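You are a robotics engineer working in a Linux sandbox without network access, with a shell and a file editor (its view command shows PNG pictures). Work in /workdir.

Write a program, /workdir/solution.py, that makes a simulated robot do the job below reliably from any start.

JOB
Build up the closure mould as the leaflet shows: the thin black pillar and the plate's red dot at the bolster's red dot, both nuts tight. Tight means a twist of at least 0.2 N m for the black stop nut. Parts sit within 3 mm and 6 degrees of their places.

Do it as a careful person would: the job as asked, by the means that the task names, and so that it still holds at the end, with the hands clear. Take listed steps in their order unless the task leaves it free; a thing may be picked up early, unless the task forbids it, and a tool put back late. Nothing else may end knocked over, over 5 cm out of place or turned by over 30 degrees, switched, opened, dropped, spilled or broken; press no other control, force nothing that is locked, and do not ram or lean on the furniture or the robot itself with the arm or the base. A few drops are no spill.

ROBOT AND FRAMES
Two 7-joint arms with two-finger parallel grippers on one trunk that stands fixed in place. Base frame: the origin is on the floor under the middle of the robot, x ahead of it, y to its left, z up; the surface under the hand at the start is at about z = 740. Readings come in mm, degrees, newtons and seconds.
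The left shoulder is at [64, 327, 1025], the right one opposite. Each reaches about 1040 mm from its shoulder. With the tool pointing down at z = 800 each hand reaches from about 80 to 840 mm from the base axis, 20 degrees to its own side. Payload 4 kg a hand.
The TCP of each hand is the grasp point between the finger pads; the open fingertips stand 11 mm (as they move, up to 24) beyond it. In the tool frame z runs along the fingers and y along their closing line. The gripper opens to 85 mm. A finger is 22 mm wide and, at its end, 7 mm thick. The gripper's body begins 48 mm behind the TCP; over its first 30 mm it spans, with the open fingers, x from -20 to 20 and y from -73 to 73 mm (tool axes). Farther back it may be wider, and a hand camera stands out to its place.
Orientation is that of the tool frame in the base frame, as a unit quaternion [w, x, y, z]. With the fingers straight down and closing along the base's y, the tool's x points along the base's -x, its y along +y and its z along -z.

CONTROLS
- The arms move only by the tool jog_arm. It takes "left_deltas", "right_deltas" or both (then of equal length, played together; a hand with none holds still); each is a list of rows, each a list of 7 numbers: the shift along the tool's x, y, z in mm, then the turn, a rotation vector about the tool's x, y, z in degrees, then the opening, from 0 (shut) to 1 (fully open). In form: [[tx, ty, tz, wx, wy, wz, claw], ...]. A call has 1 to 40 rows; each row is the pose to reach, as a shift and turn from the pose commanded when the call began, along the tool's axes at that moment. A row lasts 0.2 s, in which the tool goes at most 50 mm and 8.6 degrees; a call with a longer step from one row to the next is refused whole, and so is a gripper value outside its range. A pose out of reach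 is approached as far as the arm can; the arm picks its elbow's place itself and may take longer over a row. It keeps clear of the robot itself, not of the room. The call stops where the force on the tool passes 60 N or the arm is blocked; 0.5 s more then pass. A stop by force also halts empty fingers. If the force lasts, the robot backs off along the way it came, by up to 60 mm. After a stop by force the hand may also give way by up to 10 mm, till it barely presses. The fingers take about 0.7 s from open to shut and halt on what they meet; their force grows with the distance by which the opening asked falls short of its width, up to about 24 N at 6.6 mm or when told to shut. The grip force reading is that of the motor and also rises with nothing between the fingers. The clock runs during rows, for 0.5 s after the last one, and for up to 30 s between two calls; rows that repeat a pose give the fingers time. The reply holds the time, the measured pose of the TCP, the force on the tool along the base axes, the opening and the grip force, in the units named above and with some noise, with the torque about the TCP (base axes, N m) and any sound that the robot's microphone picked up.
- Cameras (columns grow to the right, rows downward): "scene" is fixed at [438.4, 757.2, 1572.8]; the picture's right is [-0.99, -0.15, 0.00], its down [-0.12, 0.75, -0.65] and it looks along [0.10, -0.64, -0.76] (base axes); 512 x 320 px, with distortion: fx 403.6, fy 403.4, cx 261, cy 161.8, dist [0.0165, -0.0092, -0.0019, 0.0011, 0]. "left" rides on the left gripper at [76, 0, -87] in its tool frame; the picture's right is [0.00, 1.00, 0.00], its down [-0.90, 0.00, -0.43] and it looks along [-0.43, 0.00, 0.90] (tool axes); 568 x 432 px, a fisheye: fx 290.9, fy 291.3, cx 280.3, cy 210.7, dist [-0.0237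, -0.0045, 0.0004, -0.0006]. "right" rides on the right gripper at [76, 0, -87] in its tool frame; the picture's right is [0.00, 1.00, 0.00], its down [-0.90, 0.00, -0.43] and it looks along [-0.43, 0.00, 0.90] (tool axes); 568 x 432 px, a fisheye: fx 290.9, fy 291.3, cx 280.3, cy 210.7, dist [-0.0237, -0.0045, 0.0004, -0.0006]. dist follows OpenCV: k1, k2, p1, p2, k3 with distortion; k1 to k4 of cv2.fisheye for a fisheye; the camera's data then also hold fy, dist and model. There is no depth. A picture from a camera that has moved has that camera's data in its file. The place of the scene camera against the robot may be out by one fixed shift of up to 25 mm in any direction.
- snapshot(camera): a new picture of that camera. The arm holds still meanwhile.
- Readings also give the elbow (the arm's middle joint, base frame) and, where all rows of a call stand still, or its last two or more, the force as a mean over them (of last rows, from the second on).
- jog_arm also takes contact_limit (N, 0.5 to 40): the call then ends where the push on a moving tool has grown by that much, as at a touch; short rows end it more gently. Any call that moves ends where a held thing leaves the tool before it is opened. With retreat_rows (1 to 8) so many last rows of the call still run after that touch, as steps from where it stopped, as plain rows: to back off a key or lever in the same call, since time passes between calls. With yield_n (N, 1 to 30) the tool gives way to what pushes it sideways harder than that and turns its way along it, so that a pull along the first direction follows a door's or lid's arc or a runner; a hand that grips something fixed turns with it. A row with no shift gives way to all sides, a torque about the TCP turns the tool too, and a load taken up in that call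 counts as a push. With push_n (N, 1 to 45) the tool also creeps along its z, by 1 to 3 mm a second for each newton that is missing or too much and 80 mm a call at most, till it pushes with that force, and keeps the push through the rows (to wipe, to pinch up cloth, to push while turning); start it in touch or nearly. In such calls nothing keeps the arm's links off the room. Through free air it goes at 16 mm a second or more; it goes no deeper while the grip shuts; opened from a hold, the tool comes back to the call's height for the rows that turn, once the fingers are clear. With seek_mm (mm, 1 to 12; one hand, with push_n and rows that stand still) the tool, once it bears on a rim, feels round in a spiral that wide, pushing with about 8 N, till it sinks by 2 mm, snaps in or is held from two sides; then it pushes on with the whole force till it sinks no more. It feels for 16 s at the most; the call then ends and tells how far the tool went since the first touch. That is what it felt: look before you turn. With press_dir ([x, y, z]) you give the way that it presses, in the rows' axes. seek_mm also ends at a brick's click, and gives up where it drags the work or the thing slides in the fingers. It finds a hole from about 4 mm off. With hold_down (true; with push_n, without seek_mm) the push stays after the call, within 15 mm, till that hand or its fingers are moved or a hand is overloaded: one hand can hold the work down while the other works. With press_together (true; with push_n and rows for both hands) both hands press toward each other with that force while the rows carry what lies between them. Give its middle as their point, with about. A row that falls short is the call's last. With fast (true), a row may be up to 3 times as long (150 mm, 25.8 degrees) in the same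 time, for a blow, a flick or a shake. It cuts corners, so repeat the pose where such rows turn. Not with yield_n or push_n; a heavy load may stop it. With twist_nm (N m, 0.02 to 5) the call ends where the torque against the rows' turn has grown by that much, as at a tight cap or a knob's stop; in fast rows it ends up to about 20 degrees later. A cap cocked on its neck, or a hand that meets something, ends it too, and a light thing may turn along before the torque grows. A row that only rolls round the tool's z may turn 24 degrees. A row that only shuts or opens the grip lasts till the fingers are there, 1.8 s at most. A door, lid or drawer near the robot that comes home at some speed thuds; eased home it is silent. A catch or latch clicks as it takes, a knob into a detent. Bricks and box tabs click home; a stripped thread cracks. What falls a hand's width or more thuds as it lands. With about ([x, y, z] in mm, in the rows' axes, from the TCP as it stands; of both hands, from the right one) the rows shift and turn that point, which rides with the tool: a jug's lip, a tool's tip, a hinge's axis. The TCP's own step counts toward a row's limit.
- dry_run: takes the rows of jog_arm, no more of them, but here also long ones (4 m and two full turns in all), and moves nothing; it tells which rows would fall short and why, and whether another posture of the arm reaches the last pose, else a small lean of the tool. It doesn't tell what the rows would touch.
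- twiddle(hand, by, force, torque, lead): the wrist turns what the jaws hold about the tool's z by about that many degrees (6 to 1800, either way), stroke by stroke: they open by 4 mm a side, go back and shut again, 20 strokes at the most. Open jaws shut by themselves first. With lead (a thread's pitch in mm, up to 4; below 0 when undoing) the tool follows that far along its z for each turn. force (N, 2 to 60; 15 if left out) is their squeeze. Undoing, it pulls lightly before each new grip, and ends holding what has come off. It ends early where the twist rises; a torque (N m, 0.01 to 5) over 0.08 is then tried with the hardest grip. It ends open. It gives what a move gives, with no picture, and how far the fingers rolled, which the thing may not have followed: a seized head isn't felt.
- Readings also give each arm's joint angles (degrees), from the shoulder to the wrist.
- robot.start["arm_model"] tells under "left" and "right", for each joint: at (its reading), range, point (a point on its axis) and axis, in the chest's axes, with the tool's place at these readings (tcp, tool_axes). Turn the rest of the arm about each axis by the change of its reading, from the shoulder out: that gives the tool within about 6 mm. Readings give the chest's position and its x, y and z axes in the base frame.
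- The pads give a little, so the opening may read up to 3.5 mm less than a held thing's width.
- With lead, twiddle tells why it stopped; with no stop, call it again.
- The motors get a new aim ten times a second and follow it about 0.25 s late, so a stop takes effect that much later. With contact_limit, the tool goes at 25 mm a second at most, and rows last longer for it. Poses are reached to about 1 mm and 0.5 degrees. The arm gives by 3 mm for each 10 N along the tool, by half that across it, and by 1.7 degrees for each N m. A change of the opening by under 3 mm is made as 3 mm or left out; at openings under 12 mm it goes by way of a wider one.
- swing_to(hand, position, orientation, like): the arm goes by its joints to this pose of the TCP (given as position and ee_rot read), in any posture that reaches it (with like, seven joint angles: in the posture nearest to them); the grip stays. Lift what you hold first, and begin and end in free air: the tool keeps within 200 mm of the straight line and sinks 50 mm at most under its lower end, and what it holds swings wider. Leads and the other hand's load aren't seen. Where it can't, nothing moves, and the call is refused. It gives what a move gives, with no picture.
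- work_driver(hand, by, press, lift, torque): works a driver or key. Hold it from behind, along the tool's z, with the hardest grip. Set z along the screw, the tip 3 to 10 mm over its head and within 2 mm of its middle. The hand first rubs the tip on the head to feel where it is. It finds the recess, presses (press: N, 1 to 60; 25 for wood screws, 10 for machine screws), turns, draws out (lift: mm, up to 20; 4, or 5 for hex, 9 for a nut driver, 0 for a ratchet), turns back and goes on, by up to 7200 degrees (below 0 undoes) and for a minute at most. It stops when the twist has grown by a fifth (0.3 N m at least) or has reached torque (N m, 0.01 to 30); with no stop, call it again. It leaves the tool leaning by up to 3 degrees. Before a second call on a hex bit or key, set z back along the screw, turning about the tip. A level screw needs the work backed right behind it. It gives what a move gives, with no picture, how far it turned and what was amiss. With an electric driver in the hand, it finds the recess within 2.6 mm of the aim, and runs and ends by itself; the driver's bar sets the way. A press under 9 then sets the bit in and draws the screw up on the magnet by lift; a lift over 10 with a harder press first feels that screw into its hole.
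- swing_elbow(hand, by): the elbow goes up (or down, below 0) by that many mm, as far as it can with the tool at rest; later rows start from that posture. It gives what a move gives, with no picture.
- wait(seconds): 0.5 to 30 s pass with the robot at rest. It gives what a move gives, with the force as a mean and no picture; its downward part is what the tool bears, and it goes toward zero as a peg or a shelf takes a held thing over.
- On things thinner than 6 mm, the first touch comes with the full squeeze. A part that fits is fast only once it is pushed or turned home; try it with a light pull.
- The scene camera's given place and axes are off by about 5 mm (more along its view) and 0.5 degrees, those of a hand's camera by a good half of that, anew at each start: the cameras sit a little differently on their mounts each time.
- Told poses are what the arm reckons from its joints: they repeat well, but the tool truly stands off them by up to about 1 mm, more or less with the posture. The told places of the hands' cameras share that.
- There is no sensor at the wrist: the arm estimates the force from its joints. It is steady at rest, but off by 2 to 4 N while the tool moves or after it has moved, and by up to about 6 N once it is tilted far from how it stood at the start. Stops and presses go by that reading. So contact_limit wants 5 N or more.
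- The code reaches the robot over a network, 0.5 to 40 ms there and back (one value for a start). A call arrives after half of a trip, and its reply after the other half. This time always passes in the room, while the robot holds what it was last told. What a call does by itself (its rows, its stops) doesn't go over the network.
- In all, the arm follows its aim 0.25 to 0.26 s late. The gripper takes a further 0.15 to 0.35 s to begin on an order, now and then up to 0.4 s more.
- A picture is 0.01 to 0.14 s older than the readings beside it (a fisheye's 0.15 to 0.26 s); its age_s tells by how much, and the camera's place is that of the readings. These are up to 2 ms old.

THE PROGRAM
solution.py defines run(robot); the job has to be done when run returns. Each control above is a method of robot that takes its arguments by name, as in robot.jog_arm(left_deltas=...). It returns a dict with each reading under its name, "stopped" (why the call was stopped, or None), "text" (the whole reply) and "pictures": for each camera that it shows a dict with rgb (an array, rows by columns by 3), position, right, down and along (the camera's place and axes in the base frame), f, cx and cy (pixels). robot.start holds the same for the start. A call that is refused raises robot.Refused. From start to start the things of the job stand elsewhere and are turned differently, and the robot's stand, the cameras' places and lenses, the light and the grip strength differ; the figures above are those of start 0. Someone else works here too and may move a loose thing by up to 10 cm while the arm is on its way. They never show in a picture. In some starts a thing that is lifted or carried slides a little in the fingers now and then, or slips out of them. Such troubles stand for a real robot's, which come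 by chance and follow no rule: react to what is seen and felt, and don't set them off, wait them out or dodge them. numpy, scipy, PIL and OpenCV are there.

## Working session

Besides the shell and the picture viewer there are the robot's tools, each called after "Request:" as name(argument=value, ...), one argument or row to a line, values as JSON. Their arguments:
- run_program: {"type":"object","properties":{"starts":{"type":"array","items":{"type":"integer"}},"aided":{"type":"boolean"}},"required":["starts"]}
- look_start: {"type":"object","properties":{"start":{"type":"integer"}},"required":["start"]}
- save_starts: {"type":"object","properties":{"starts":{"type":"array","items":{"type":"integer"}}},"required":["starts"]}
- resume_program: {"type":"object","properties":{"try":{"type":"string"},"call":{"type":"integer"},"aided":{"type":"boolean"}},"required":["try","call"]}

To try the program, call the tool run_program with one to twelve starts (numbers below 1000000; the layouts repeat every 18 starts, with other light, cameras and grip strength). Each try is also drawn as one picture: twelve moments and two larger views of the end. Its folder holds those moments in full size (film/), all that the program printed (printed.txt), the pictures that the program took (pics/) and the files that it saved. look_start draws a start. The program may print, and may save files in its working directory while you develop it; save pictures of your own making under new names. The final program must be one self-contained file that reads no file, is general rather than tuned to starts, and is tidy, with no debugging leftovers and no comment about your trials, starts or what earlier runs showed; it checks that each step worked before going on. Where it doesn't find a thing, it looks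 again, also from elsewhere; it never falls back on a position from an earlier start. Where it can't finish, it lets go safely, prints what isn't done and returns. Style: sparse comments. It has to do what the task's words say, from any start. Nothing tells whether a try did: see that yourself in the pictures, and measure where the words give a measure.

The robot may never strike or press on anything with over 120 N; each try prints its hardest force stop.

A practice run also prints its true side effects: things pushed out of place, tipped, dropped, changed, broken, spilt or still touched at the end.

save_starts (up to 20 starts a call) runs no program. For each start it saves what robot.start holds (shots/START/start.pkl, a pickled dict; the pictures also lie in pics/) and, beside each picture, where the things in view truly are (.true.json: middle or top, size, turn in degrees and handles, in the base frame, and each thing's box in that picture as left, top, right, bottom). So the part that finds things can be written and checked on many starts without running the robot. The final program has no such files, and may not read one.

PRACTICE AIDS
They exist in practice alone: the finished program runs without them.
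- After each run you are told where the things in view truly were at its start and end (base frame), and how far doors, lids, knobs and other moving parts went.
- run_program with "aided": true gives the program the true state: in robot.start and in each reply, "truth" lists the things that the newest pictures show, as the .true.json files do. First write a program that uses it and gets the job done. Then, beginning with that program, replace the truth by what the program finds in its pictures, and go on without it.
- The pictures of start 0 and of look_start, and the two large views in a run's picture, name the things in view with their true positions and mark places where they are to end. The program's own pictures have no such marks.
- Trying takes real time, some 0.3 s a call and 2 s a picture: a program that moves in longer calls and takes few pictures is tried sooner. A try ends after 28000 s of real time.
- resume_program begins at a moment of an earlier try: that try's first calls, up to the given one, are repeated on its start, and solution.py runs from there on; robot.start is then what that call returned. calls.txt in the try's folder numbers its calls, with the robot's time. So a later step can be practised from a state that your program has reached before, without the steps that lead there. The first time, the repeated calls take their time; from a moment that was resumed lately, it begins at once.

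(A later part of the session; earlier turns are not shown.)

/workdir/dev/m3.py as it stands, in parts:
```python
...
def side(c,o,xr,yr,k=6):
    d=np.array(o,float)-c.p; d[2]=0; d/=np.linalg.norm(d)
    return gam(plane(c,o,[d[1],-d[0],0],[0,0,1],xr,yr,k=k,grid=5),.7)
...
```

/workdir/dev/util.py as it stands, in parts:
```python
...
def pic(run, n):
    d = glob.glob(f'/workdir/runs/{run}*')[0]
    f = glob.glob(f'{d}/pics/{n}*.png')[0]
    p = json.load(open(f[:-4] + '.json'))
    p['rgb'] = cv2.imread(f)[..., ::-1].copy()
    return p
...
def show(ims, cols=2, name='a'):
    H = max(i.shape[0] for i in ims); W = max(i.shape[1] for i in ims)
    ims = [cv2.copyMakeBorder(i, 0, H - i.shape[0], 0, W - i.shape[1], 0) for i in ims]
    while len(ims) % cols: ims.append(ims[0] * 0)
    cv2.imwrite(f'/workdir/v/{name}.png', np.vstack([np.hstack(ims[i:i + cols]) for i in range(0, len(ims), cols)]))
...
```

View /workdir/v/a.png

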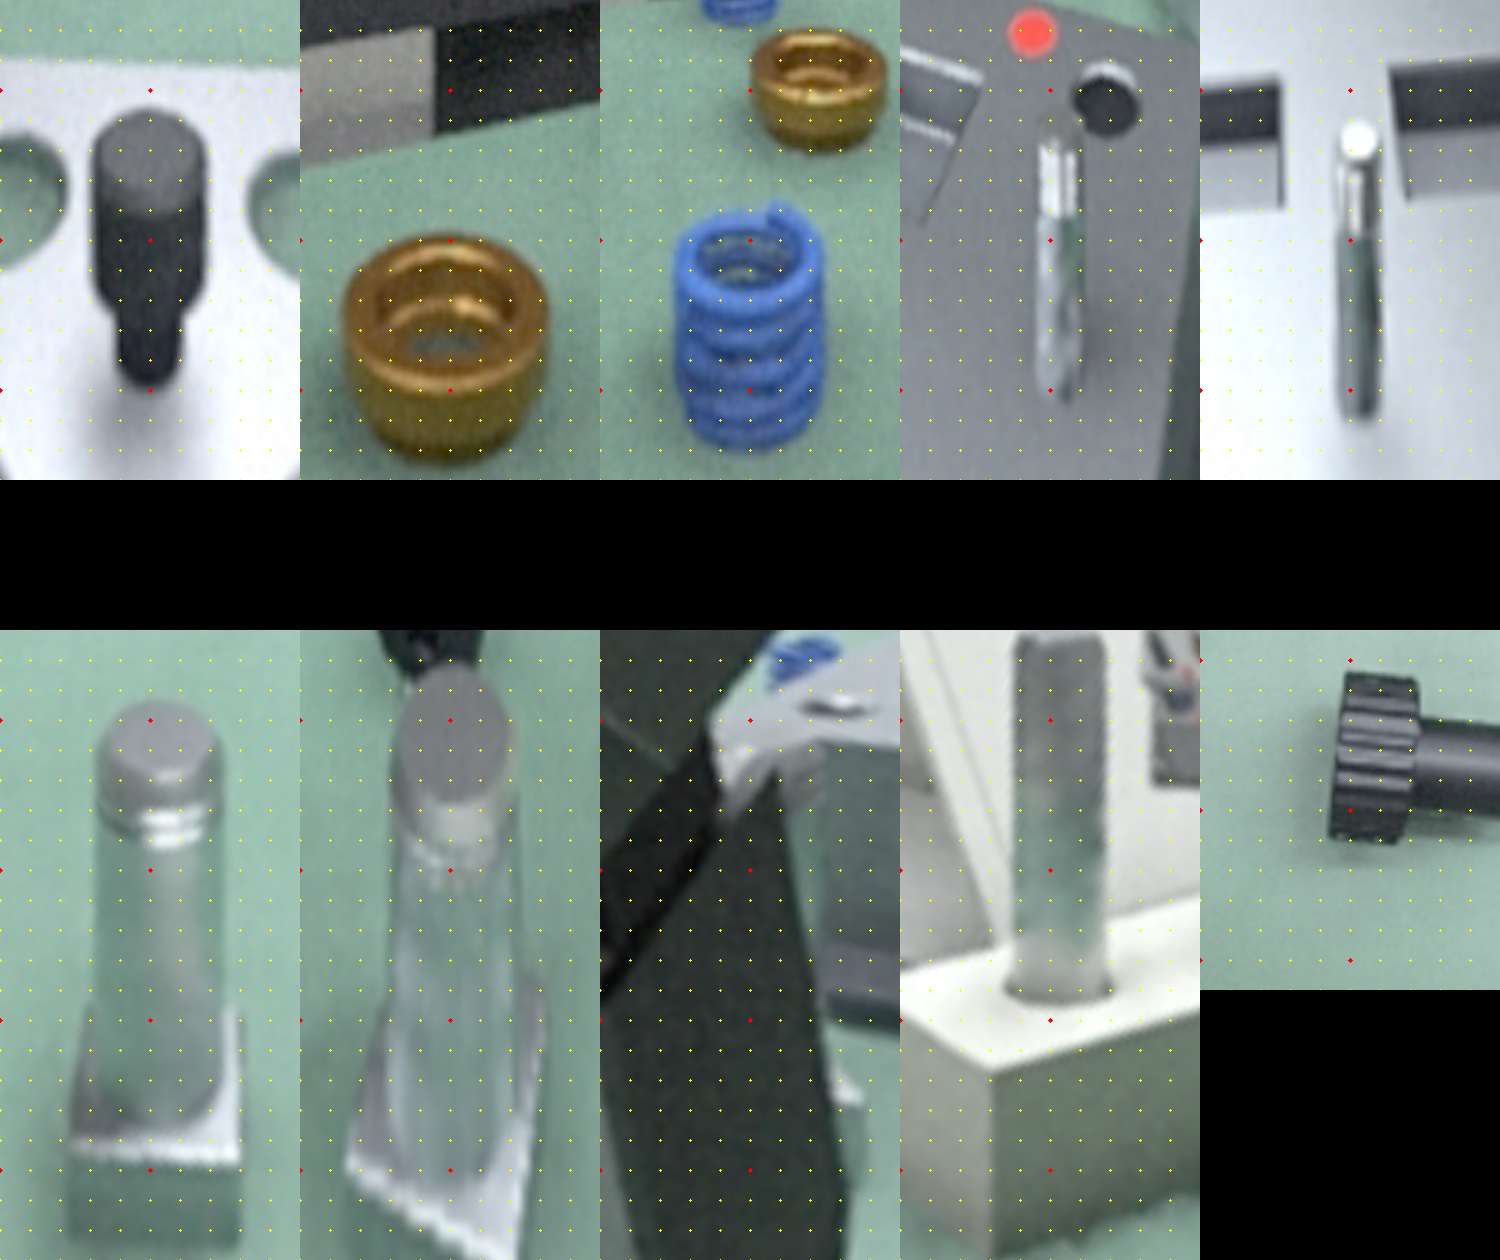

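```bash
cd /workdir
cat > dev/p1_geom.py <<'EOF'
"""Builds up the closure mould: cores, pillars, springs, plate, rings, stop nuts."""
import copy
from types import SimpleNamespace

import cv2
import numpy as np
from scipy import ndimage
from scipy.optimize import least_squares
from scipy.spatial.transform import Rotation

TABLE = 740.0
UP = np.array([0.0, 0.0, 1.0])
FLIP = np.diag([1.0, -1.0, -1.0])
CAMERA_AT = np.array([76.0, 0.0, -87.0])


# ---------------------------------------------------------------- geometry

def turn(vec):
    return Rotation.from_rotvec(vec, degrees=True).as_matrix()


def turn_of(R):
    return Rotation.from_matrix(R).as_rotvec(degrees=True)


def rz(deg):
    c, s = np.cos(np.radians(deg)), np.sin(np.radians(deg))
    return np.array([[c, -s, 0], [s, c, 0], [0, 0, 1.0]])


def wrap(deg, period=360.0):
    return (deg + period / 2) % period - period / 2


def heading(v):
    return float(np.degrees(np.arctan2(v[1], v[0])))


def unit(v):
    return v / (np.linalg.norm(v, axis=-1, keepdims=True) + 1e-12)


def apart(a, b):
    return float(np.hypot(a[0] - b[0], a[1] - b[1]))


def at(p, z):
    return np.array([p[0], p[1], z], float)


def align(a, b):
    """The least turn that takes direction a to direction b."""
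    axis = np.cross(a, b)
    return turn(unit(axis) * np.degrees(np.arctan2(np.linalg.norm(axis), np.dot(a, b))))


def tool(az, lean=0.0):
    """Tool pointing down, its camera toward az and its fingers leaning that way."""
    return rz(az) @ turn([0, -lean, 0]) @ FLIP


def split(R):
    """Tool axes as an azimuth and the tilt that is left over."""
    az = heading(align(R[:, 2], -UP) @ R[:, 0])
    return az, turn_of(rz(-az) @ R @ FLIP)


def grid(x0, x1, y0, y1, z, step):
    x, y = np.meshgrid(np.arange(x0, x1, step), np.arange(y0, y1, step))
    return np.stack([x, y, np.full_like(x, z, dtype=float)], -1)


# ---------------------------------------------------------------- pictures

class View:
    """One picture with its camera, and colour maps relative to the bench's mat."""

    def __init__(self, pic):
        self.rgb = np.asarray(pic['rgb'], np.float32)
        self.p = np.array(pic['position'], float)
        u, _, vt = np.linalg.svd(np.array([pic['right'], pic['down'], pic['along']], float).T)
        self.R = u @ vt
        self.f = np.array([pic['f'], pic.get('fy', pic['f'])], float)
        self.c = np.array([pic['cx'], pic['cy']], float)
        self.dist = np.array(pic.get('dist', np.zeros(5)), float)
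        self.fisheye = pic.get('model') == 'fisheye'
        self.classify()

    def classify(self):
        log = np.log(cv2.GaussianBlur(self.rgb, (0, 0), 0.8) + 8)
        red, blue, light = log[..., 0] - log[..., 1], log[..., 2] - log[..., 1], log.mean(2)
        mat = (red < -0.12) & (blue < -0.06) & (red < blue) & (light > 4.2)
        if mat.sum() < 500:
            mat = light > 4.2
        ref = [np.median(m[mat]) for m in (red, blue, light)]
        red, blue, light = red - ref[0], blue - ref[1], light - ref[2]

        def ramp(v, a, b):
            return np.clip((v - a) / (b - a), 0, 1).astype(np.float32)
        self.maps = {
            'mat': ramp(np.hypot(red, blue), 0.2, 0.08) * ramp(light, -1.0, -0.7),
        }

    def shifted(self, mount):
        view = copy.copy(self)
        view.p, view.R = self.p + self.R @ mount[:3], self.R @ turn(mount[3:6])
        return view

    def project(self, pts):
        q = (np.asarray(pts, float) - self.p) @ self.R
        k = self.dist
        if self.fisheye:
            r = np.hypot(q[..., 0], q[..., 1]) + 1e-9
            t = np.arctan2(r, q[..., 2])
            t2 = np.minimum(t * t, 2.0)
            s = t * (1 + t2 * (k[0] + t2 * (k[1] + t2 * (k[2] + t2 * k[3])))) / r
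            return q[..., :2] * s[..., None] * self.f + self.c
        xy = q[..., :2] / np.maximum(q[..., 2:], 1.0)
        r2 = np.minimum((xy * xy).sum(-1, keepdims=True), 1.5)
        return xy * (1 + r2 * (k[0] + r2 * k[1])) * self.f + self.c

    def sample(self, img, pts):
        uv = self.project(pts).astype(np.float32)
        return cv2.remap(img, uv[..., 0], uv[..., 1], cv2.INTER_LINEAR)


def find_bench(views):
    """The way the bench faces and the distance of its near edge."""
    pts = grid(-200, 1200, -1200, 1200, TABLE, 8)
    mat = np.max([v.sample(v.maps['mat'], pts) for v in views], 0) > 0.6
    labels, count = ndimage.label(ndimage.binary_opening(mat, iterations=3))
    sizes = np.bincount(labels.ravel())[1:]
    xy = pts[np.isin(labels, 1 + np.flatnonzero(sizes > 0.15 * sizes.max()))][:, :2]
    angles = np.arange(-80.0, 81.0)
    near = [np.percentile(xy @ rz(a)[:2, 0], 0.3) for a in angles]
    return float(angles[np.argmax(near)]), float(max(near))
EOF
cat > dev/t1.py <<'EOF'
from util import *
from p1_geom import *
ims=[]
for s in range(18):
    d=pickle.load(open(f'/workdir/shots/{s}/start.pkl','rb'))
    vs=[View(p) for p in d['pictures'].values()]
    a,e=find_bench(vs)
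    T=[]
    for c in ['scene','left','right']: T+=[t['centre'] for t in json.load(open(f'/workdir/shots/{s}/pics/000_{c}.true.json'))['things']]
    T=np.array(T)@rz(a)
    print(s,a,round(e),'depth',(T[:,0].min()-e).round(),(T[:,0].max()-e).round(),'side',T[:,1].min().round(),T[:,1].max().round())
    pts = grid(-200, 1200, -1200, 1200, TABLE, 8)
    ims.append((np.dstack([v.sample(v.maps['mat'], pts) for v in vs])*255).astype(np.uint8))
show(ims,9)
EOF
python3 dev/t1.py
```

```text
0 0.0 448 depth 22.0 288.0 side -359.0 424.0
1 0.0 440 depth 61.0 315.0 side -514.0 361.0
2 -1.0 497 depth 56.0 476.0 side -454.0 451.0
3 -45.0 498 depth 47.0 335.0 side -498.0 424.0
4 0.0 344 depth 56.0 396.0 side -377.0 402.0
5 0.0 344 depth 27.0 345.0 side -243.0 372.0
6 0.0 400 depth 30.0 310.0 side -384.0 458.0
7 0.0 504 depth 35.0 291.0 side -493.0 401.0
8 0.0 400 depth 44.0 375.0 side -473.0 489.0
9 45.0 543 depth 39.0 338.0 side -528.0 275.0
10 0.0 400 depth 41.0 310.0 side -417.0 470.0
11 0.0 352 depth 42.0 401.0 side -429.0 415.0
12 0.0 400 depth 48.0 383.0 side -257.0 490.0
13 -1.0 393 depth 63.0 310.0 side -565.0 366.0
14 0.0 352 depth 66.0 337.0 side -501.0 382.0
15 0.0 496 depth 55.0 350.0 side -468.0 448.0
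16 0.0 392 depth 34.0 452.0 side -513.0 369.0
17 0.0 448 depth 37.0 446.0 side -437.0 376.0
```

View /workdir/v/a.png

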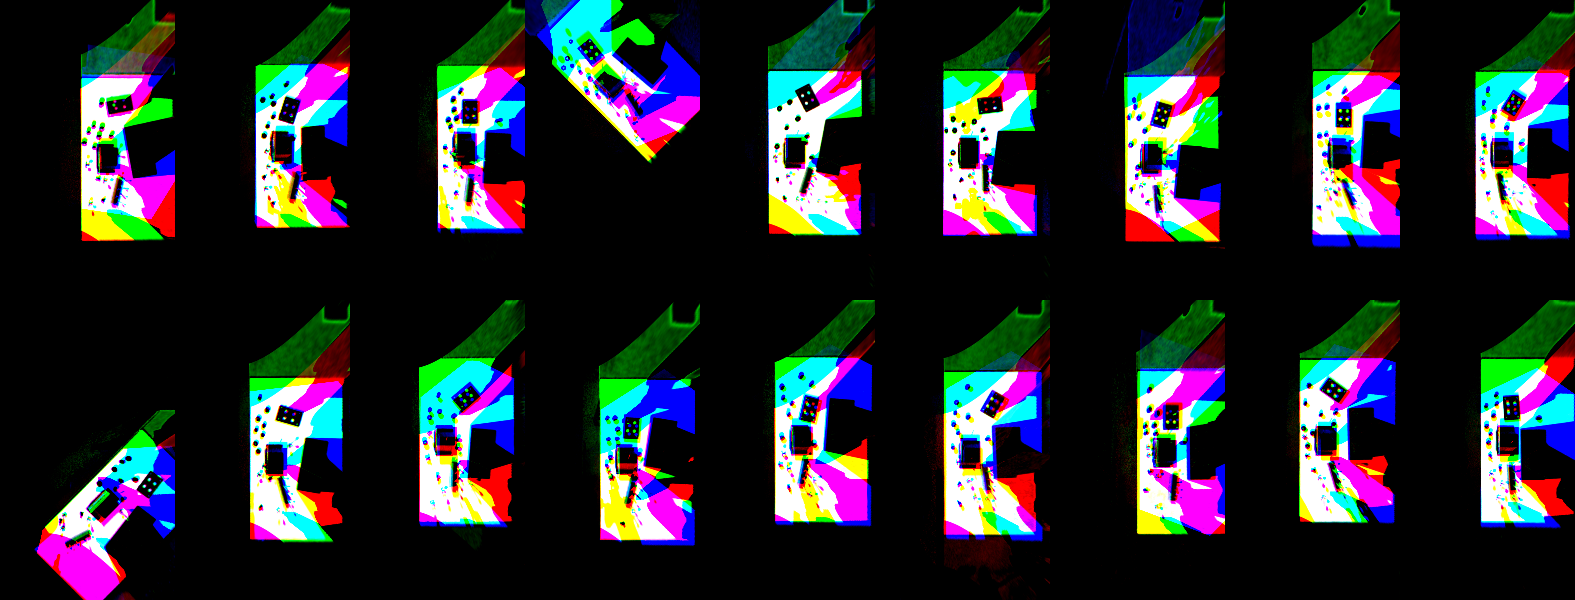

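```bash
cd /workdir; cat > dev/p2_arm.py <<'EOF'


# ---------------------------------------------------------------- the arms

def tip_length(width):
    """How far the fingertips stand beyond the TCP."""
    return np.sqrt(57.15 ** 2 - (width / 2 - 5.5) ** 2) - 32.8


def hand_balls(width):
    """The hand as balls (x, y, z, radius) in the tool frame."""
    w, t = width / 2, tip_length(width)
    elbow = (56 + 0.22 * w, -63 - 0.5 * w)
    bars = [((w + 3.5, t - 3.5), (w + 3.5, t - 35), 11, 3.5),
            ((w + 10.5, t - 9), (w + 10.5, t - 37), 10, 3.5),
            ((w + 7, t - 44), (w + 25, t - 49), 14, 7),
            ((w + 7, t - 48), (13, -75), 19.5, 7),
            ((w + 25, t - 49), elbow, 15, 7),
            ((0, -62), (14, -62), 20, 14),
            ((0, -85), (30, -80), 20, 14),
            ((0, -125), (0, -330), 0, 42)]
    balls = [(79, 0, -95, 22), (-48, 0, -90, 17), (-48, 0, -106, 17),
             (56, -26, -152, 24), (56, 0, -152, 24), (56, 26, -152, 24)]
    for a, b, half, r in bars:
        for y, z in np.linspace(a, b, int(apart(a, b) / (1.6 * r)) + 2):
            for x in np.linspace(r - half, half - r, int(half / r) + 1) if half else [0]:
                balls += [(x, y, z, r), (x, -y, z, r)] if y else [(x, y, z, r)]
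    return np.array(balls, float)


class Arm:
    def __init__(self, robot, name):
        self.robot, self.name = robot, name
        self.side = 1 if name == 'left' else -1
        model, start = robot.start['arm_model'][name], robot.start
        points = np.array(model['point'])
        self.shoulder = np.array(start['chest position']) + at(points[0], points[1][2])
        self.upper = np.linalg.norm(points[3] - points[1])
        self.fore = np.linalg.norm(points[5] - points[3])
        self.hand = np.linalg.norm(np.array(model['tcp']) - points[5])
        self.swing_sign = np.sign(model['axis'][0][2])
        self.roll_sign = -np.sign(np.dot(model['axis'][6], model['tool_axes'][2]))
        self.mount = np.zeros(6)
        self.opening = 85.0
        self.read(start)

    def read(self, reply):
        self.reply = reply
        self.p = np.array(reply[self.name + '_position'], float)
        self.R = Rotation.from_quat(np.roll(reply[self.name + '_ee_rot'], -1)).as_matrix()
        self.width = float(reply[self.name + '_width'])
        self.force = np.array(reply[self.name + '_ft_force'], float)
        self.joints = np.array(reply[self.name + '_joint angles'], float)
        self.stopped = reply['stopped']
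        return reply

    def bearing(self, p, R):
        return heading(p - self.hand * R[:, 2] - self.shoulder)

    def strain(self, p, R):
        """Zero for an easy pose, one at the limit of reach or of a wrist joint."""
        line = p - self.hand * R[:, 2] - self.shoulder
        d = np.linalg.norm(line)
        reach = (d - (self.upper + self.fore - 60)) / 48
        if reach > 1 or d < 280:
            return max(reach, 2.0)
        along = (d * d + self.upper ** 2 - self.fore ** 2) / (2 * d)
        lift = unit(UP - unit(line) * unit(line)[2])
        fore = unit(line - unit(line) * along - lift * np.sqrt(max(self.upper ** 2 - along ** 2, 0)))
        bend = np.degrees(np.arccos(np.clip(fore @ R[:, 2], -1, 1)))
        hinge = unit(np.cross(fore, R[:, 2]))
        across = unit(np.cross(UP, line))
        twist = np.degrees(np.arccos(np.clip(hinge @ across, -1, 1)))
        roll = np.degrees(np.arccos(np.clip(-hinge @ R[:, 1], -1, 1)))
        return max(0.0, reach, (40 - bend) / 20, (bend - 95) / 17, (twist - 60) / 45, (roll - 100) / 55)

    def jog(self, poses, **options):
        """Plays (position, axes) rows, given in the base frame."""
        p, R = self.p, self.R
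        claw = float(np.clip(self.opening / 85, 0, 1))
        for first in range(0, len(poses), 40):
            chunk = poses[first:first + 40]
            rows = [[*map(float, R.T @ (q - p)), *map(float, turn_of(R.T @ S)), claw] for q, S in chunk]
            self.read(self.robot.jog_arm(**{self.name + '_deltas': rows}, **options))
            p, R = chunk[-1]
            if self.stopped:
                break
        return not self.stopped

    def rows(self, goals, step=45.0):
        """Straight rows through the goals, turning the way that keeps the last joint off its stops."""
        poses, p, R = [], self.p, self.R
        az, tilt = split(R)
        roll = self.roll_sign * self.joints[6]
        roll += wrap(az - self.bearing(p, R) - roll)
        for q, S in goals:
            new_az, new_tilt = split(S)
            new_roll = wrap(new_az - self.bearing(q, S))
            swing = wrap(self.bearing(q, S) - self.bearing(p, R)) + new_roll - roll
            angle = abs(swing) if not (tilt.any() or new_tilt.any()) else np.hypot(swing, np.linalg.norm(new_tilt - tilt))
            n = int(max(np.linalg.norm(q - p) / step, angle / 7.8)) + 1
            for s in np.arange(1, n + 1) / n:
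                poses.append((p + s * (q - p), rz(az + s * swing) @ turn(tilt + s * (new_tilt - tilt)) @ FLIP))
            p, R, az, tilt, roll = q, S, new_az, new_tilt, new_roll
        return poses

    def go(self, *goals, step=45.0, **options):
        return self.jog(self.rows(goals, step), **options)

    def unfold(self, p, R):
        """Goes to a pose in the plain elbow-up posture."""
        like = [float(self.swing_sign * self.bearing(p, R)), 30.0, 0.0, 80.0, 0.0, 60.0, 0.0]
        quat = np.roll(Rotation.from_matrix(R).as_quat(), 1)
        try:
            self.read(self.robot.swing_to(hand=self.name, position=p.tolist(), orientation=quat.tolist(), like=like))
        except self.robot.Refused as e:
            print('refused', e)
            self.go((p, R))
EOF
cat > dev/ex3.py <<'EOF'


def run(robot):
    arms = [Arm(robot, n) for n in ('left', 'right')]
    facing, edge = find_bench([View(p) for p in robot.start['pictures'].values()])
    B = rz(facing)
    def pose(arm, side):
        c = B @ [edge + 150, side, 1120]
        for pull in np.arange(0, 1, 0.02):
            q = c + pull * (at(arm.shoulder, c[2]) - c)
            R = tool(facing, 25)
            if arm.strain(q - R @ CAMERA_AT, R) < 0.8:
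                break
        return pull, q - R @ CAMERA_AT, R
    def park(arm):
        a = arm.side * 55 + 0.5 * facing
        return at(arm.shoulder, 1080) + rz(a) @ [430, 0, 0], tool(a)
    for arm in arms:
        arm.unfold(*park(arm))
        print(arm.name, arm.reply['time_s'], arm.joints, arm.stopped, arm.p)
    sides = [450, 270, 90, -90, -270, -450]
    owner = {s: min(arms, key=lambda a: apart(a.shoulder, B @ [edge + 150, s, 0])) for s in sides}
    for arm in arms:
        for s in sides[::arm.side]:
            if owner[s] is arm:
                pull, p, R = pose(arm, s)
                arm.opening = 0 if robot.start['right_position'][2] % 2 < 1 else 85
                arm.go((p, R))
                arm.read(robot.snapshot(camera=arm.name))
                print(arm.name, s, round(pull, 2), arm.joints, arm.stopped, np.round(arm.p - p, 1), arm.width)
        arm.go(park(arm))
EOF
cat dev/p1_geom.py dev/p2_arm.py dev/ex3.py > solution.py
```

```text
(no output)
```

Request:
run_program(
  starts=[0,2,3,9],
  aided=true,
)

```text
start 0: the program crashed; ended at 19 s after 4 calls; force stops 0; side effects: none; picture: runs/005_start0/film.png
truly, at the start (base frame, mm): thin black pillar middle [724.0, 302.0, 787.0], turned -77.0 degrees; die spring middle [546.0, -18.0, 752.0], turned -125.0 degrees; guide pillar middle [736.0, 252.0, 787.0], turned -77.0 degrees; die spring middle [680.0, -108.0, 752.0], turned -93.0 degrees; guide pillar middle [700.0, 404.0, 787.0], turned -77.0 degrees; die spring middle [541.0, -183.0, 752.0], turned -7.0 degrees; guide pillar middle [712.0, 353.0, 787.0], turned -77.0 degrees; die spring middle [502.0, -135.0, 752.0], turned 88.0 degrees; mould core middle [517.0, 424.0, 776.0], turned -164.0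 degrees; stripper ring middle [470.0, -53.0, 748.0], turned -132.0 degrees; mould core middle [493.0, 120.0, 776.0], turned 88.0 degrees; stripper ring middle [583.0, -104.0, 748.0], turned 17.0 degrees; mould core middle [631.0, 244.0, 776.0], turned -170.0 degrees; stripper ring middle [606.0, -168.0, 748.0], turned -112.0 degrees; mould core middle [730.0, 37.0, 776.0], turned -62.0 degrees; stripper ring middle [603.0, -359.0, 748.0], turned 4.0 degrees
truly, at the end (base frame, mm): thin black pillar middle [724.0, 302.0, 787.0], turned -77.0 degrees; die spring middle [546.0, -18.0, 752.0], turned -125.0 degrees; guide pillar middle [736.0, 252.0, 787.0], turned -77.0 degrees; die spring middle [680.0, -108.0, 752.0], turned -93.0 degrees; guide pillar middle [700.0, 404.0, 787.0], turned -77.0 degrees; die spring middle [541.0, -183.0, 752.0], turned -7.0 degrees; guide pillar middle [712.0, 353.0, 787.0], turned -77.0 degrees; die spring middle [502.0, -135.0, 752.0], turned 88.0 degrees; mould core middle [517.0, 424.0, 776.0], turned -164.0 degrees; stripper ring middle [470.0, -53.0, 748.0], turned -132.0 degrees; mould core middle [493.0, 120.0, 776.0], turned 88.0 degrees; stripper ring middle [583.0, -104.0, 748.0], turned 17.0 degrees; mould core middle [631.0, 244.0, 776.0], turned -170.0 degrees; stripper ring middle [606.0, -168.0, 748.0], turned -112.0 degrees; mould core middle [730.0, 37.0, 776.0], turned -62.0 degrees; stripper ring middle [603.0, -359.0, 748.0], turned 4.0 degrees
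left 8.9 [-54.3  16.4   1.   80.7  -0.1  83.    0.2] None [ 306.8  682.7 1079.6]
right 16.8 [-53.7  16.4   2.2  80.7  -0.7  83.1   0.9] None [ 306.4 -682.4 1080.1]
Traceback (most recent call last):
  File "solution.py", line 284, in run
    arm.read(robot.snapshot(camera=arm.name))
    ~~~~~~~~^^^^^^^^^^^^^^^^^^^^^^^^^^^^^^^^^
  File "solution.py", line 186, in read
    self.p = np.array(reply[self.name + '_position'], float)
                      ~~~~~^^^^^^^^^^^^^^^^^^^^^^^^^
KeyError: 'left_position'

start 2: the program crashed; ended at 19 s after 4 calls; force stops 0; side effects: none; picture: runs/005_start2/film.png
truly, at the start (base frame, mm): thin black pillar middle [736.0, 275.0, 787.0], turned -82.0 degrees; die spring middle [552.0, -23.0, 752.0], turned 164.0 degrees; guide pillar middle [743.0, 224.0, 787.0], turned -82.0 degrees; die spring middle [595.0, -187.0, 752.0], turned -49.0 degrees; guide pillar middle [722.0, 378.0, 787.0], turned -82.0 degrees; die spring middle [969.0, -234.0, 752.0], turned -19.0 degrees; guide pillar middle [729.0, 327.0, 787.0], turned -82.0 degrees; die spring middle [675.0, -466.0, 752.0], turned -11.0 degrees; mould core middle [573.0, 441.0, 776.0], turned 17.0 degrees; stripper ring middle [623.0, -320.0, 748.0], turned 129.0 degrees; mould core middle [635.0, 163.0, 776.0], turned -142.0 degrees; stripper ring middle [618.0, -402.0, 748.0], turned 49.0 degrees; mould core middle [804.0, 53.0, 776.0], turned 165.0 degrees; stripper ring middle [643.0, -252.0, 748.0], turned -127.0 degrees; mould core middle [604.0, 20.0, 776.0], turned 40.0 degrees; stripper ring middle [578.0, -240.0, 748.0], turned -92.0 degrees
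truly, at the end (base frame, mm): thin black pillar middle [736.0, 275.0, 787.0], turned -82.0 degrees; die spring middle [552.0, -23.0, 752.0], turned 164.0 degrees; guide pillar middle [743.0, 224.0, 787.0], turned -82.0 degrees; die spring middle [595.0, -187.0, 752.0], turned -49.0 degrees; guide pillar middle [722.0, 378.0, 787.0], turned -82.0 degrees; die spring middle [969.0, -234.0, 752.0], turned -19.0 degrees; guide pillar middle [729.0, 327.0, 787.0], turned -82.0 degrees; die spring middle [675.0, -466.0, 752.0], turned -11.0 degrees; mould core middle [573.0, 441.0, 776.0], turned 17.0 degrees; stripper ring middle [623.0, -320.0, 748.0], turned 129.0 degrees; mould core middle [635.0, 163.0, 776.0], turned -142.0 degrees; stripper ring middle [618.0, -402.0, 748.0], turned 49.0 degrees; mould core middle [804.0, 53.0, 776.0], turned 165.0 degrees; stripper ring middle [643.0, -252.0, 748.0], turned -127.0 degrees; mould core middle [604.0, 20.0, 776.0], turned 40.0 degrees; stripper ring middle [578.0, -240.0, 748.0], turned -92.0 degrees
left 7.8 [-56.3  16.2  -2.   81.    0.5  82.7   0. ] None [ 309.1  680.1 1080. ]
right 15.5 [-53.6  16.3   2.9  80.9  -0.8  82.8   1.1] None [ 303.7 -684.7 1080. ]
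Traceback (most recent call last):
  File "solution.py", line 284, in run
    arm.read(robot.snapshot(camera=arm.name))
    ~~~~~~~~^^^^^^^^^^^^^^^^^^^^^^^^^^^^^^^^^
  File "solution.py", line 186, in read
    self.p = np.array(reply[self.name + '_position'], float)
                      ~~~~~^^^^^^^^^^^^^^^^^^^^^^^^^
KeyError: 'left_position'

start 3: the program crashed; ended at 16 s after 5 calls; force stops 0; side effects: none; picture: runs/005_start3/film.png
truly, at the start (base frame, mm): thin black pillar middle [654.0, -363.0, 787.0], turned -123.0 degrees; die spring middle [373.0, -449.0, 752.0], turned 162.0 degrees; guide pillar middle [626.0, -407.0, 787.0], turned -123.0 degrees; die spring middle [163.0, -867.0, 752.0], turned 165.0 degrees; guide pillar middle [711.0, -276.0, 787.0], turned -123.0 degrees; die spring middle [173.0, -683.0, 752.0], turned -56.0 degrees; guide pillar middle [682.0, -319.0, 787.0], turned -123.0 degrees; die spring middle [238.0, -632.0, 752.0], turned 100.0 degrees; mould core middle [660.0, -518.0, 776.0], turned 52.0 degrees; stripper ring middle [293.0, -478.0, 748.0], turned -13.0 degrees; mould core middle [588.0, -577.0, 776.0], turned 170.0 degrees; stripper ring middle [108.0, -666.0, 748.0], turned -164.0 degrees; mould core middle [469.0, -377.0, 776.0], turned -80.0 degrees; stripper ring middle [136.0, -738.0, 748.0], turned -34.0 degrees; mould core middle [690.0, -90.0, 776.0], turned 33.0 degrees; stripper ring middle [312.0, -581.0, 748.0], turned 100.0 degrees
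truly, at the end (base frame, mm): thin black pillar middle [654.0, -363.0, 787.0], turned -123.0 degrees; die spring middle [373.0, -449.0, 752.0], turned 162.0 degrees; guide pillar middle [626.0, -407.0, 787.0], turned -123.0 degrees; die spring middle [163.0, -867.0, 752.0], turned 165.0 degrees; guide pillar middle [711.0, -276.0, 787.0], turned -123.0 degrees; die spring middle [173.0, -683.0, 752.0], turned -56.0 degrees; guide pillar middle [682.0, -319.0, 787.0], turned -123.0 degrees; die spring middle [238.0, -632.0, 752.0], turned 100.0 degrees; mould core middle [660.0, -518.0, 776.0], turned 52.0 degrees; stripper ring middle [293.0, -478.0, 748.0], turned -13.0 degrees; mould core middle [588.0, -577.0, 776.0], turned 170.0 degrees; stripper ring middle [108.0, -666.0, 748.0], turned -164.0 degrees; mould core middle [469.0, -377.0, 776.0], turned -80.0 degrees; stripper ring middle [136.0, -738.0, 748.0], turned -34.0 degrees; mould core middle [690.0, -90.0, 776.0], turned 33.0 degrees; stripper ring middle [312.0, -581.0, 748.0], turned 100.0 degrees
left 7.5 [-31.2  16.3   2.1  80.9  -0.7  83.    0.7] None [ 422.5  560.8 1079.8]
right 13.2 [-76.2  16.2   2.1  81.1  -0.7  82.6   0.9] None [ 153.1 -749.8 1079.7]
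Traceback (most recent call last):
  File "solution.py", line 284, in run
    arm.read(robot.snapshot(camera=arm.name))
    ~~~~~~~~^^^^^^^^^^^^^^^^^^^^^^^^^^^^^^^^^
  File "solution.py", line 186, in read
    self.p = np.array(reply[self.name + '_position'], float)
                      ~~~~~^^^^^^^^^^^^^^^^^^^^^^^^^
KeyError: 'right_position'

start 9: the program crashed; ended at 17 s after 4 calls; force stops 0; side effects: none; picture: runs/005_start9/film.png
truly, at the start (base frame, mm): thin black pillar middle [437.0, 686.0, 787.0], turned -27.0 degrees; die spring middle [764.0, 94.0, 752.0], turned 111.0 degrees; guide pillar middle [483.0, 662.0, 787.0], turned -27.0 degrees; die spring middle [767.0, 395.0, 752.0], turned -47.0 degrees; guide pillar middle [344.0, 733.0, 787.0], turned -27.0 degrees; die spring middle [754.0, 243.0, 752.0], turned -50.0 degrees; guide pillar middle [391.0, 709.0, 787.0], turned -27.0 degrees; die spring middle [710.0, 310.0, 752.0], turned -167.0 degrees; mould core middle [309.0, 514.0, 776.0], turned -104.0 degrees; stripper ring middle [587.0, 267.0, 748.0], turned -92.0 degrees; mould core middle [298.0, 619.0, 776.0], turned -132.0 degrees; stripper ring middle [869.0, 238.0, 748.0], turned -104.0 degrees; mould core middle [502.0, 548.0, 776.0], turned 18.0 degrees; stripper ring middle [705.0, 155.0, 748.0], turned 121.0 degrees; mould core middle [757.0, 489.0, 776.0], turned -22.0 degrees; stripper ring middle [816.0, 70.0, 748.0], turned 125.0 degrees
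truly, at the end (base frame, mm): thin black pillar middle [437.0, 686.0, 787.0], turned -27.0 degrees; die spring middle [764.0, 94.0, 752.0], turned 111.0 degrees; guide pillar middle [483.0, 662.0, 787.0], turned -27.0 degrees; die spring middle [767.0, 395.0, 752.0], turned -47.0 degrees; guide pillar middle [344.0, 733.0, 787.0], turned -27.0 degrees; die spring middle [754.0, 243.0, 752.0], turned -50.0 degrees; guide pillar middle [391.0, 709.0, 787.0], turned -27.0 degrees; die spring middle [710.0, 310.0, 752.0], turned -167.0 degrees; mould core middle [309.0, 514.0, 776.0], turned -104.0 degrees; stripper ring middle [587.0, 267.0, 748.0], turned -92.0 degrees; mould core middle [298.0, 619.0, 776.0], turned -132.0 degrees; stripper ring middle [869.0, 238.0, 748.0], turned -104.0 degrees; mould core middle [502.0, 548.0, 776.0], turned 18.0 degrees; stripper ring middle [705.0, 155.0, 748.0], turned 121.0 degrees; mould core middle [757.0, 489.0, 776.0], turned -22.0 degrees; stripper ring middle [816.0, 70.0, 748.0], turned 125.0 degrees
left 8.0 [-74.8  16.2   4.   81.   -1.2  82.7   1.2] None [ 153.   750.  1079.6]
right 15.3 [-31.2  16.1   2.3  81.2  -0.8  82.5   0.8] None [ 422.4 -561.6 1079.6]
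Traceback (most recent call last):
  File "solution.py", line 284, in run
    arm.read(robot.snapshot(camera=arm.name))
    ~~~~~~~~^^^^^^^^^^^^^^^^^^^^^^^^^^^^^^^^^
  File "solution.py", line 186, in read
    self.p = np.array(reply[self.name + '_position'], float)
                      ~~~~~^^^^^^^^^^^^^^^^^^^^^^^^^
KeyError: 'left_position'
```

```bash
cd /workdir; ls -la --time-style=full-iso runs/*/film.png; cat runs/00[5-8]*/printed.txt
```

```text
-rw-r--r-- 1 agent agent 1260207 1970-01-01 00:00:00.000000000 +0000 runs/003_start5/film.png
-rw-r--r-- 1 agent agent 1431167 1970-01-01 00:00:00.000000000 +0000 runs/004_start5/film.png
-rw-r--r-- 1 agent agent 1033429 1970-01-01 00:00:00.000000000 +0000 runs/005_start0/film.png
-rw-r--r-- 1 agent agent 1080701 1970-01-01 00:00:00.000000000 +0000 runs/005_start2/film.png
-rw-r--r-- 1 agent agent 1087911 1970-01-01 00:00:00.000000000 +0000 runs/005_start3/film.png
-rw-r--r-- 1 agent agent 1112667 1970-01-01 00:00:00.000000000 +0000 runs/005_start9/film.png
left 8.9 [-54.3  16.4   1.   80.7  -0.1  83.    0.2] None [ 306.8  682.7 1079.6]
right 16.8 [-53.7  16.4   2.2  80.7  -0.7  83.1   0.9] None [ 306.4 -682.4 1080.1]
Traceback (most recent call last):
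  File "solution.py", line 284, in run
    arm.read(robot.snapshot(camera=arm.name))
    ~~~~~~~~^^^^^^^^^^^^^^^^^^^^^^^^^^^^^^^^^
  File "solution.py", line 186, in read
    self.p = np.array(reply[self.name + '_position'], float)
                      ~~~~~^^^^^^^^^^^^^^^^^^^^^^^^^
KeyError: 'left_position'
left 7.8 [-56.3  16.2  -2.   81.    0.5  82.7   0. ] None [ 309.1  680.1 1080. ]
right 15.5 [-53.6  16.3   2.9  80.9  -0.8  82.8   1.1] None [ 303.7 -684.7 1080. ]
Traceback (most recent call last):
  File "solution.py", line 284, in run
    arm.read(robot.snapshot(camera=arm.name))
    ~~~~~~~~^^^^^^^^^^^^^^^^^^^^^^^^^^^^^^^^^
  File "solution.py", line 186, in read
    self.p = np.array(reply[self.name + '_position'], float)
                      ~~~~~^^^^^^^^^^^^^^^^^^^^^^^^^
KeyError: 'left_position'
left 7.5 [-31.2  16.3   2.1  80.9  -0.7  83.    0.7] None [ 422.5  560.8 1079.8]
right 13.2 [-76.2  16.2   2.1  81.1  -0.7  82.6   0.9] None [ 153.1 -749.8 1079.7]
Traceback (most recent call last):
  File "solution.py", line 284, in run
    arm.read(robot.snapshot(camera=arm.name))
    ~~~~~~~~^^^^^^^^^^^^^^^^^^^^^^^^^^^^^^^^^
  File "solution.py", line 186, in read
    self.p = np.array(reply[self.name + '_position'], float)
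                      ~~~~~^^^^^^^^^^^^^^^^^^^^^^^^^
KeyError: 'right_position'
left 8.0 [-74.8  16.2   4.   81.   -1.2  82.7   1.2] None [ 153.   750.  1079.6]
right 15.3 [-31.2  16.1   2.3  81.2  -0.8  82.5   0.8] None [ 422.4 -561.6 1079.6]
Traceback (most recent call last):
  File "solution.py", line 284, in run
    arm.read(robot.snapshot(camera=arm.name))
    ~~~~~~~~^^^^^^^^^^^^^^^^^^^^^^^^^^^^^^^^^
  File "solution.py", line 186, in read
    self.p = np.array(reply[self.name + '_position'], float)
                      ~~~~~^^^^^^^^^^^^^^^^^^^^^^^^^
KeyError: 'left_position'
```

```bash
cd /workdir; sed -i 's/arm.read(robot.snapshot(camera=arm.name))/r = robot.snapshot(camera=arm.name)/; s/print(arm.name, s, round(pull, 2).*/log(arm.name, s, round(pull, 2), arm.joints, arm.stopped, np.round(arm.p - p, 1), arm.width, list(r))/; s/print(arm.name, arm.reply/log(arm.name, arm.reply/' dev/ex3.py; cat > dev/log.py <<'EOF'


def log(*a):
    with open('log.txt', 'a') as f:
        print(*[np.round(x, 2) if isinstance(x, (np.ndarray, float)) else x for x in a], file=f)


np.set_printoptions(suppress=True, linewidth=200)
EOF
cat dev/p1_geom.py dev/p2_arm.py dev/log.py dev/ex3.py > solution.py
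```

```text
(no output)
```

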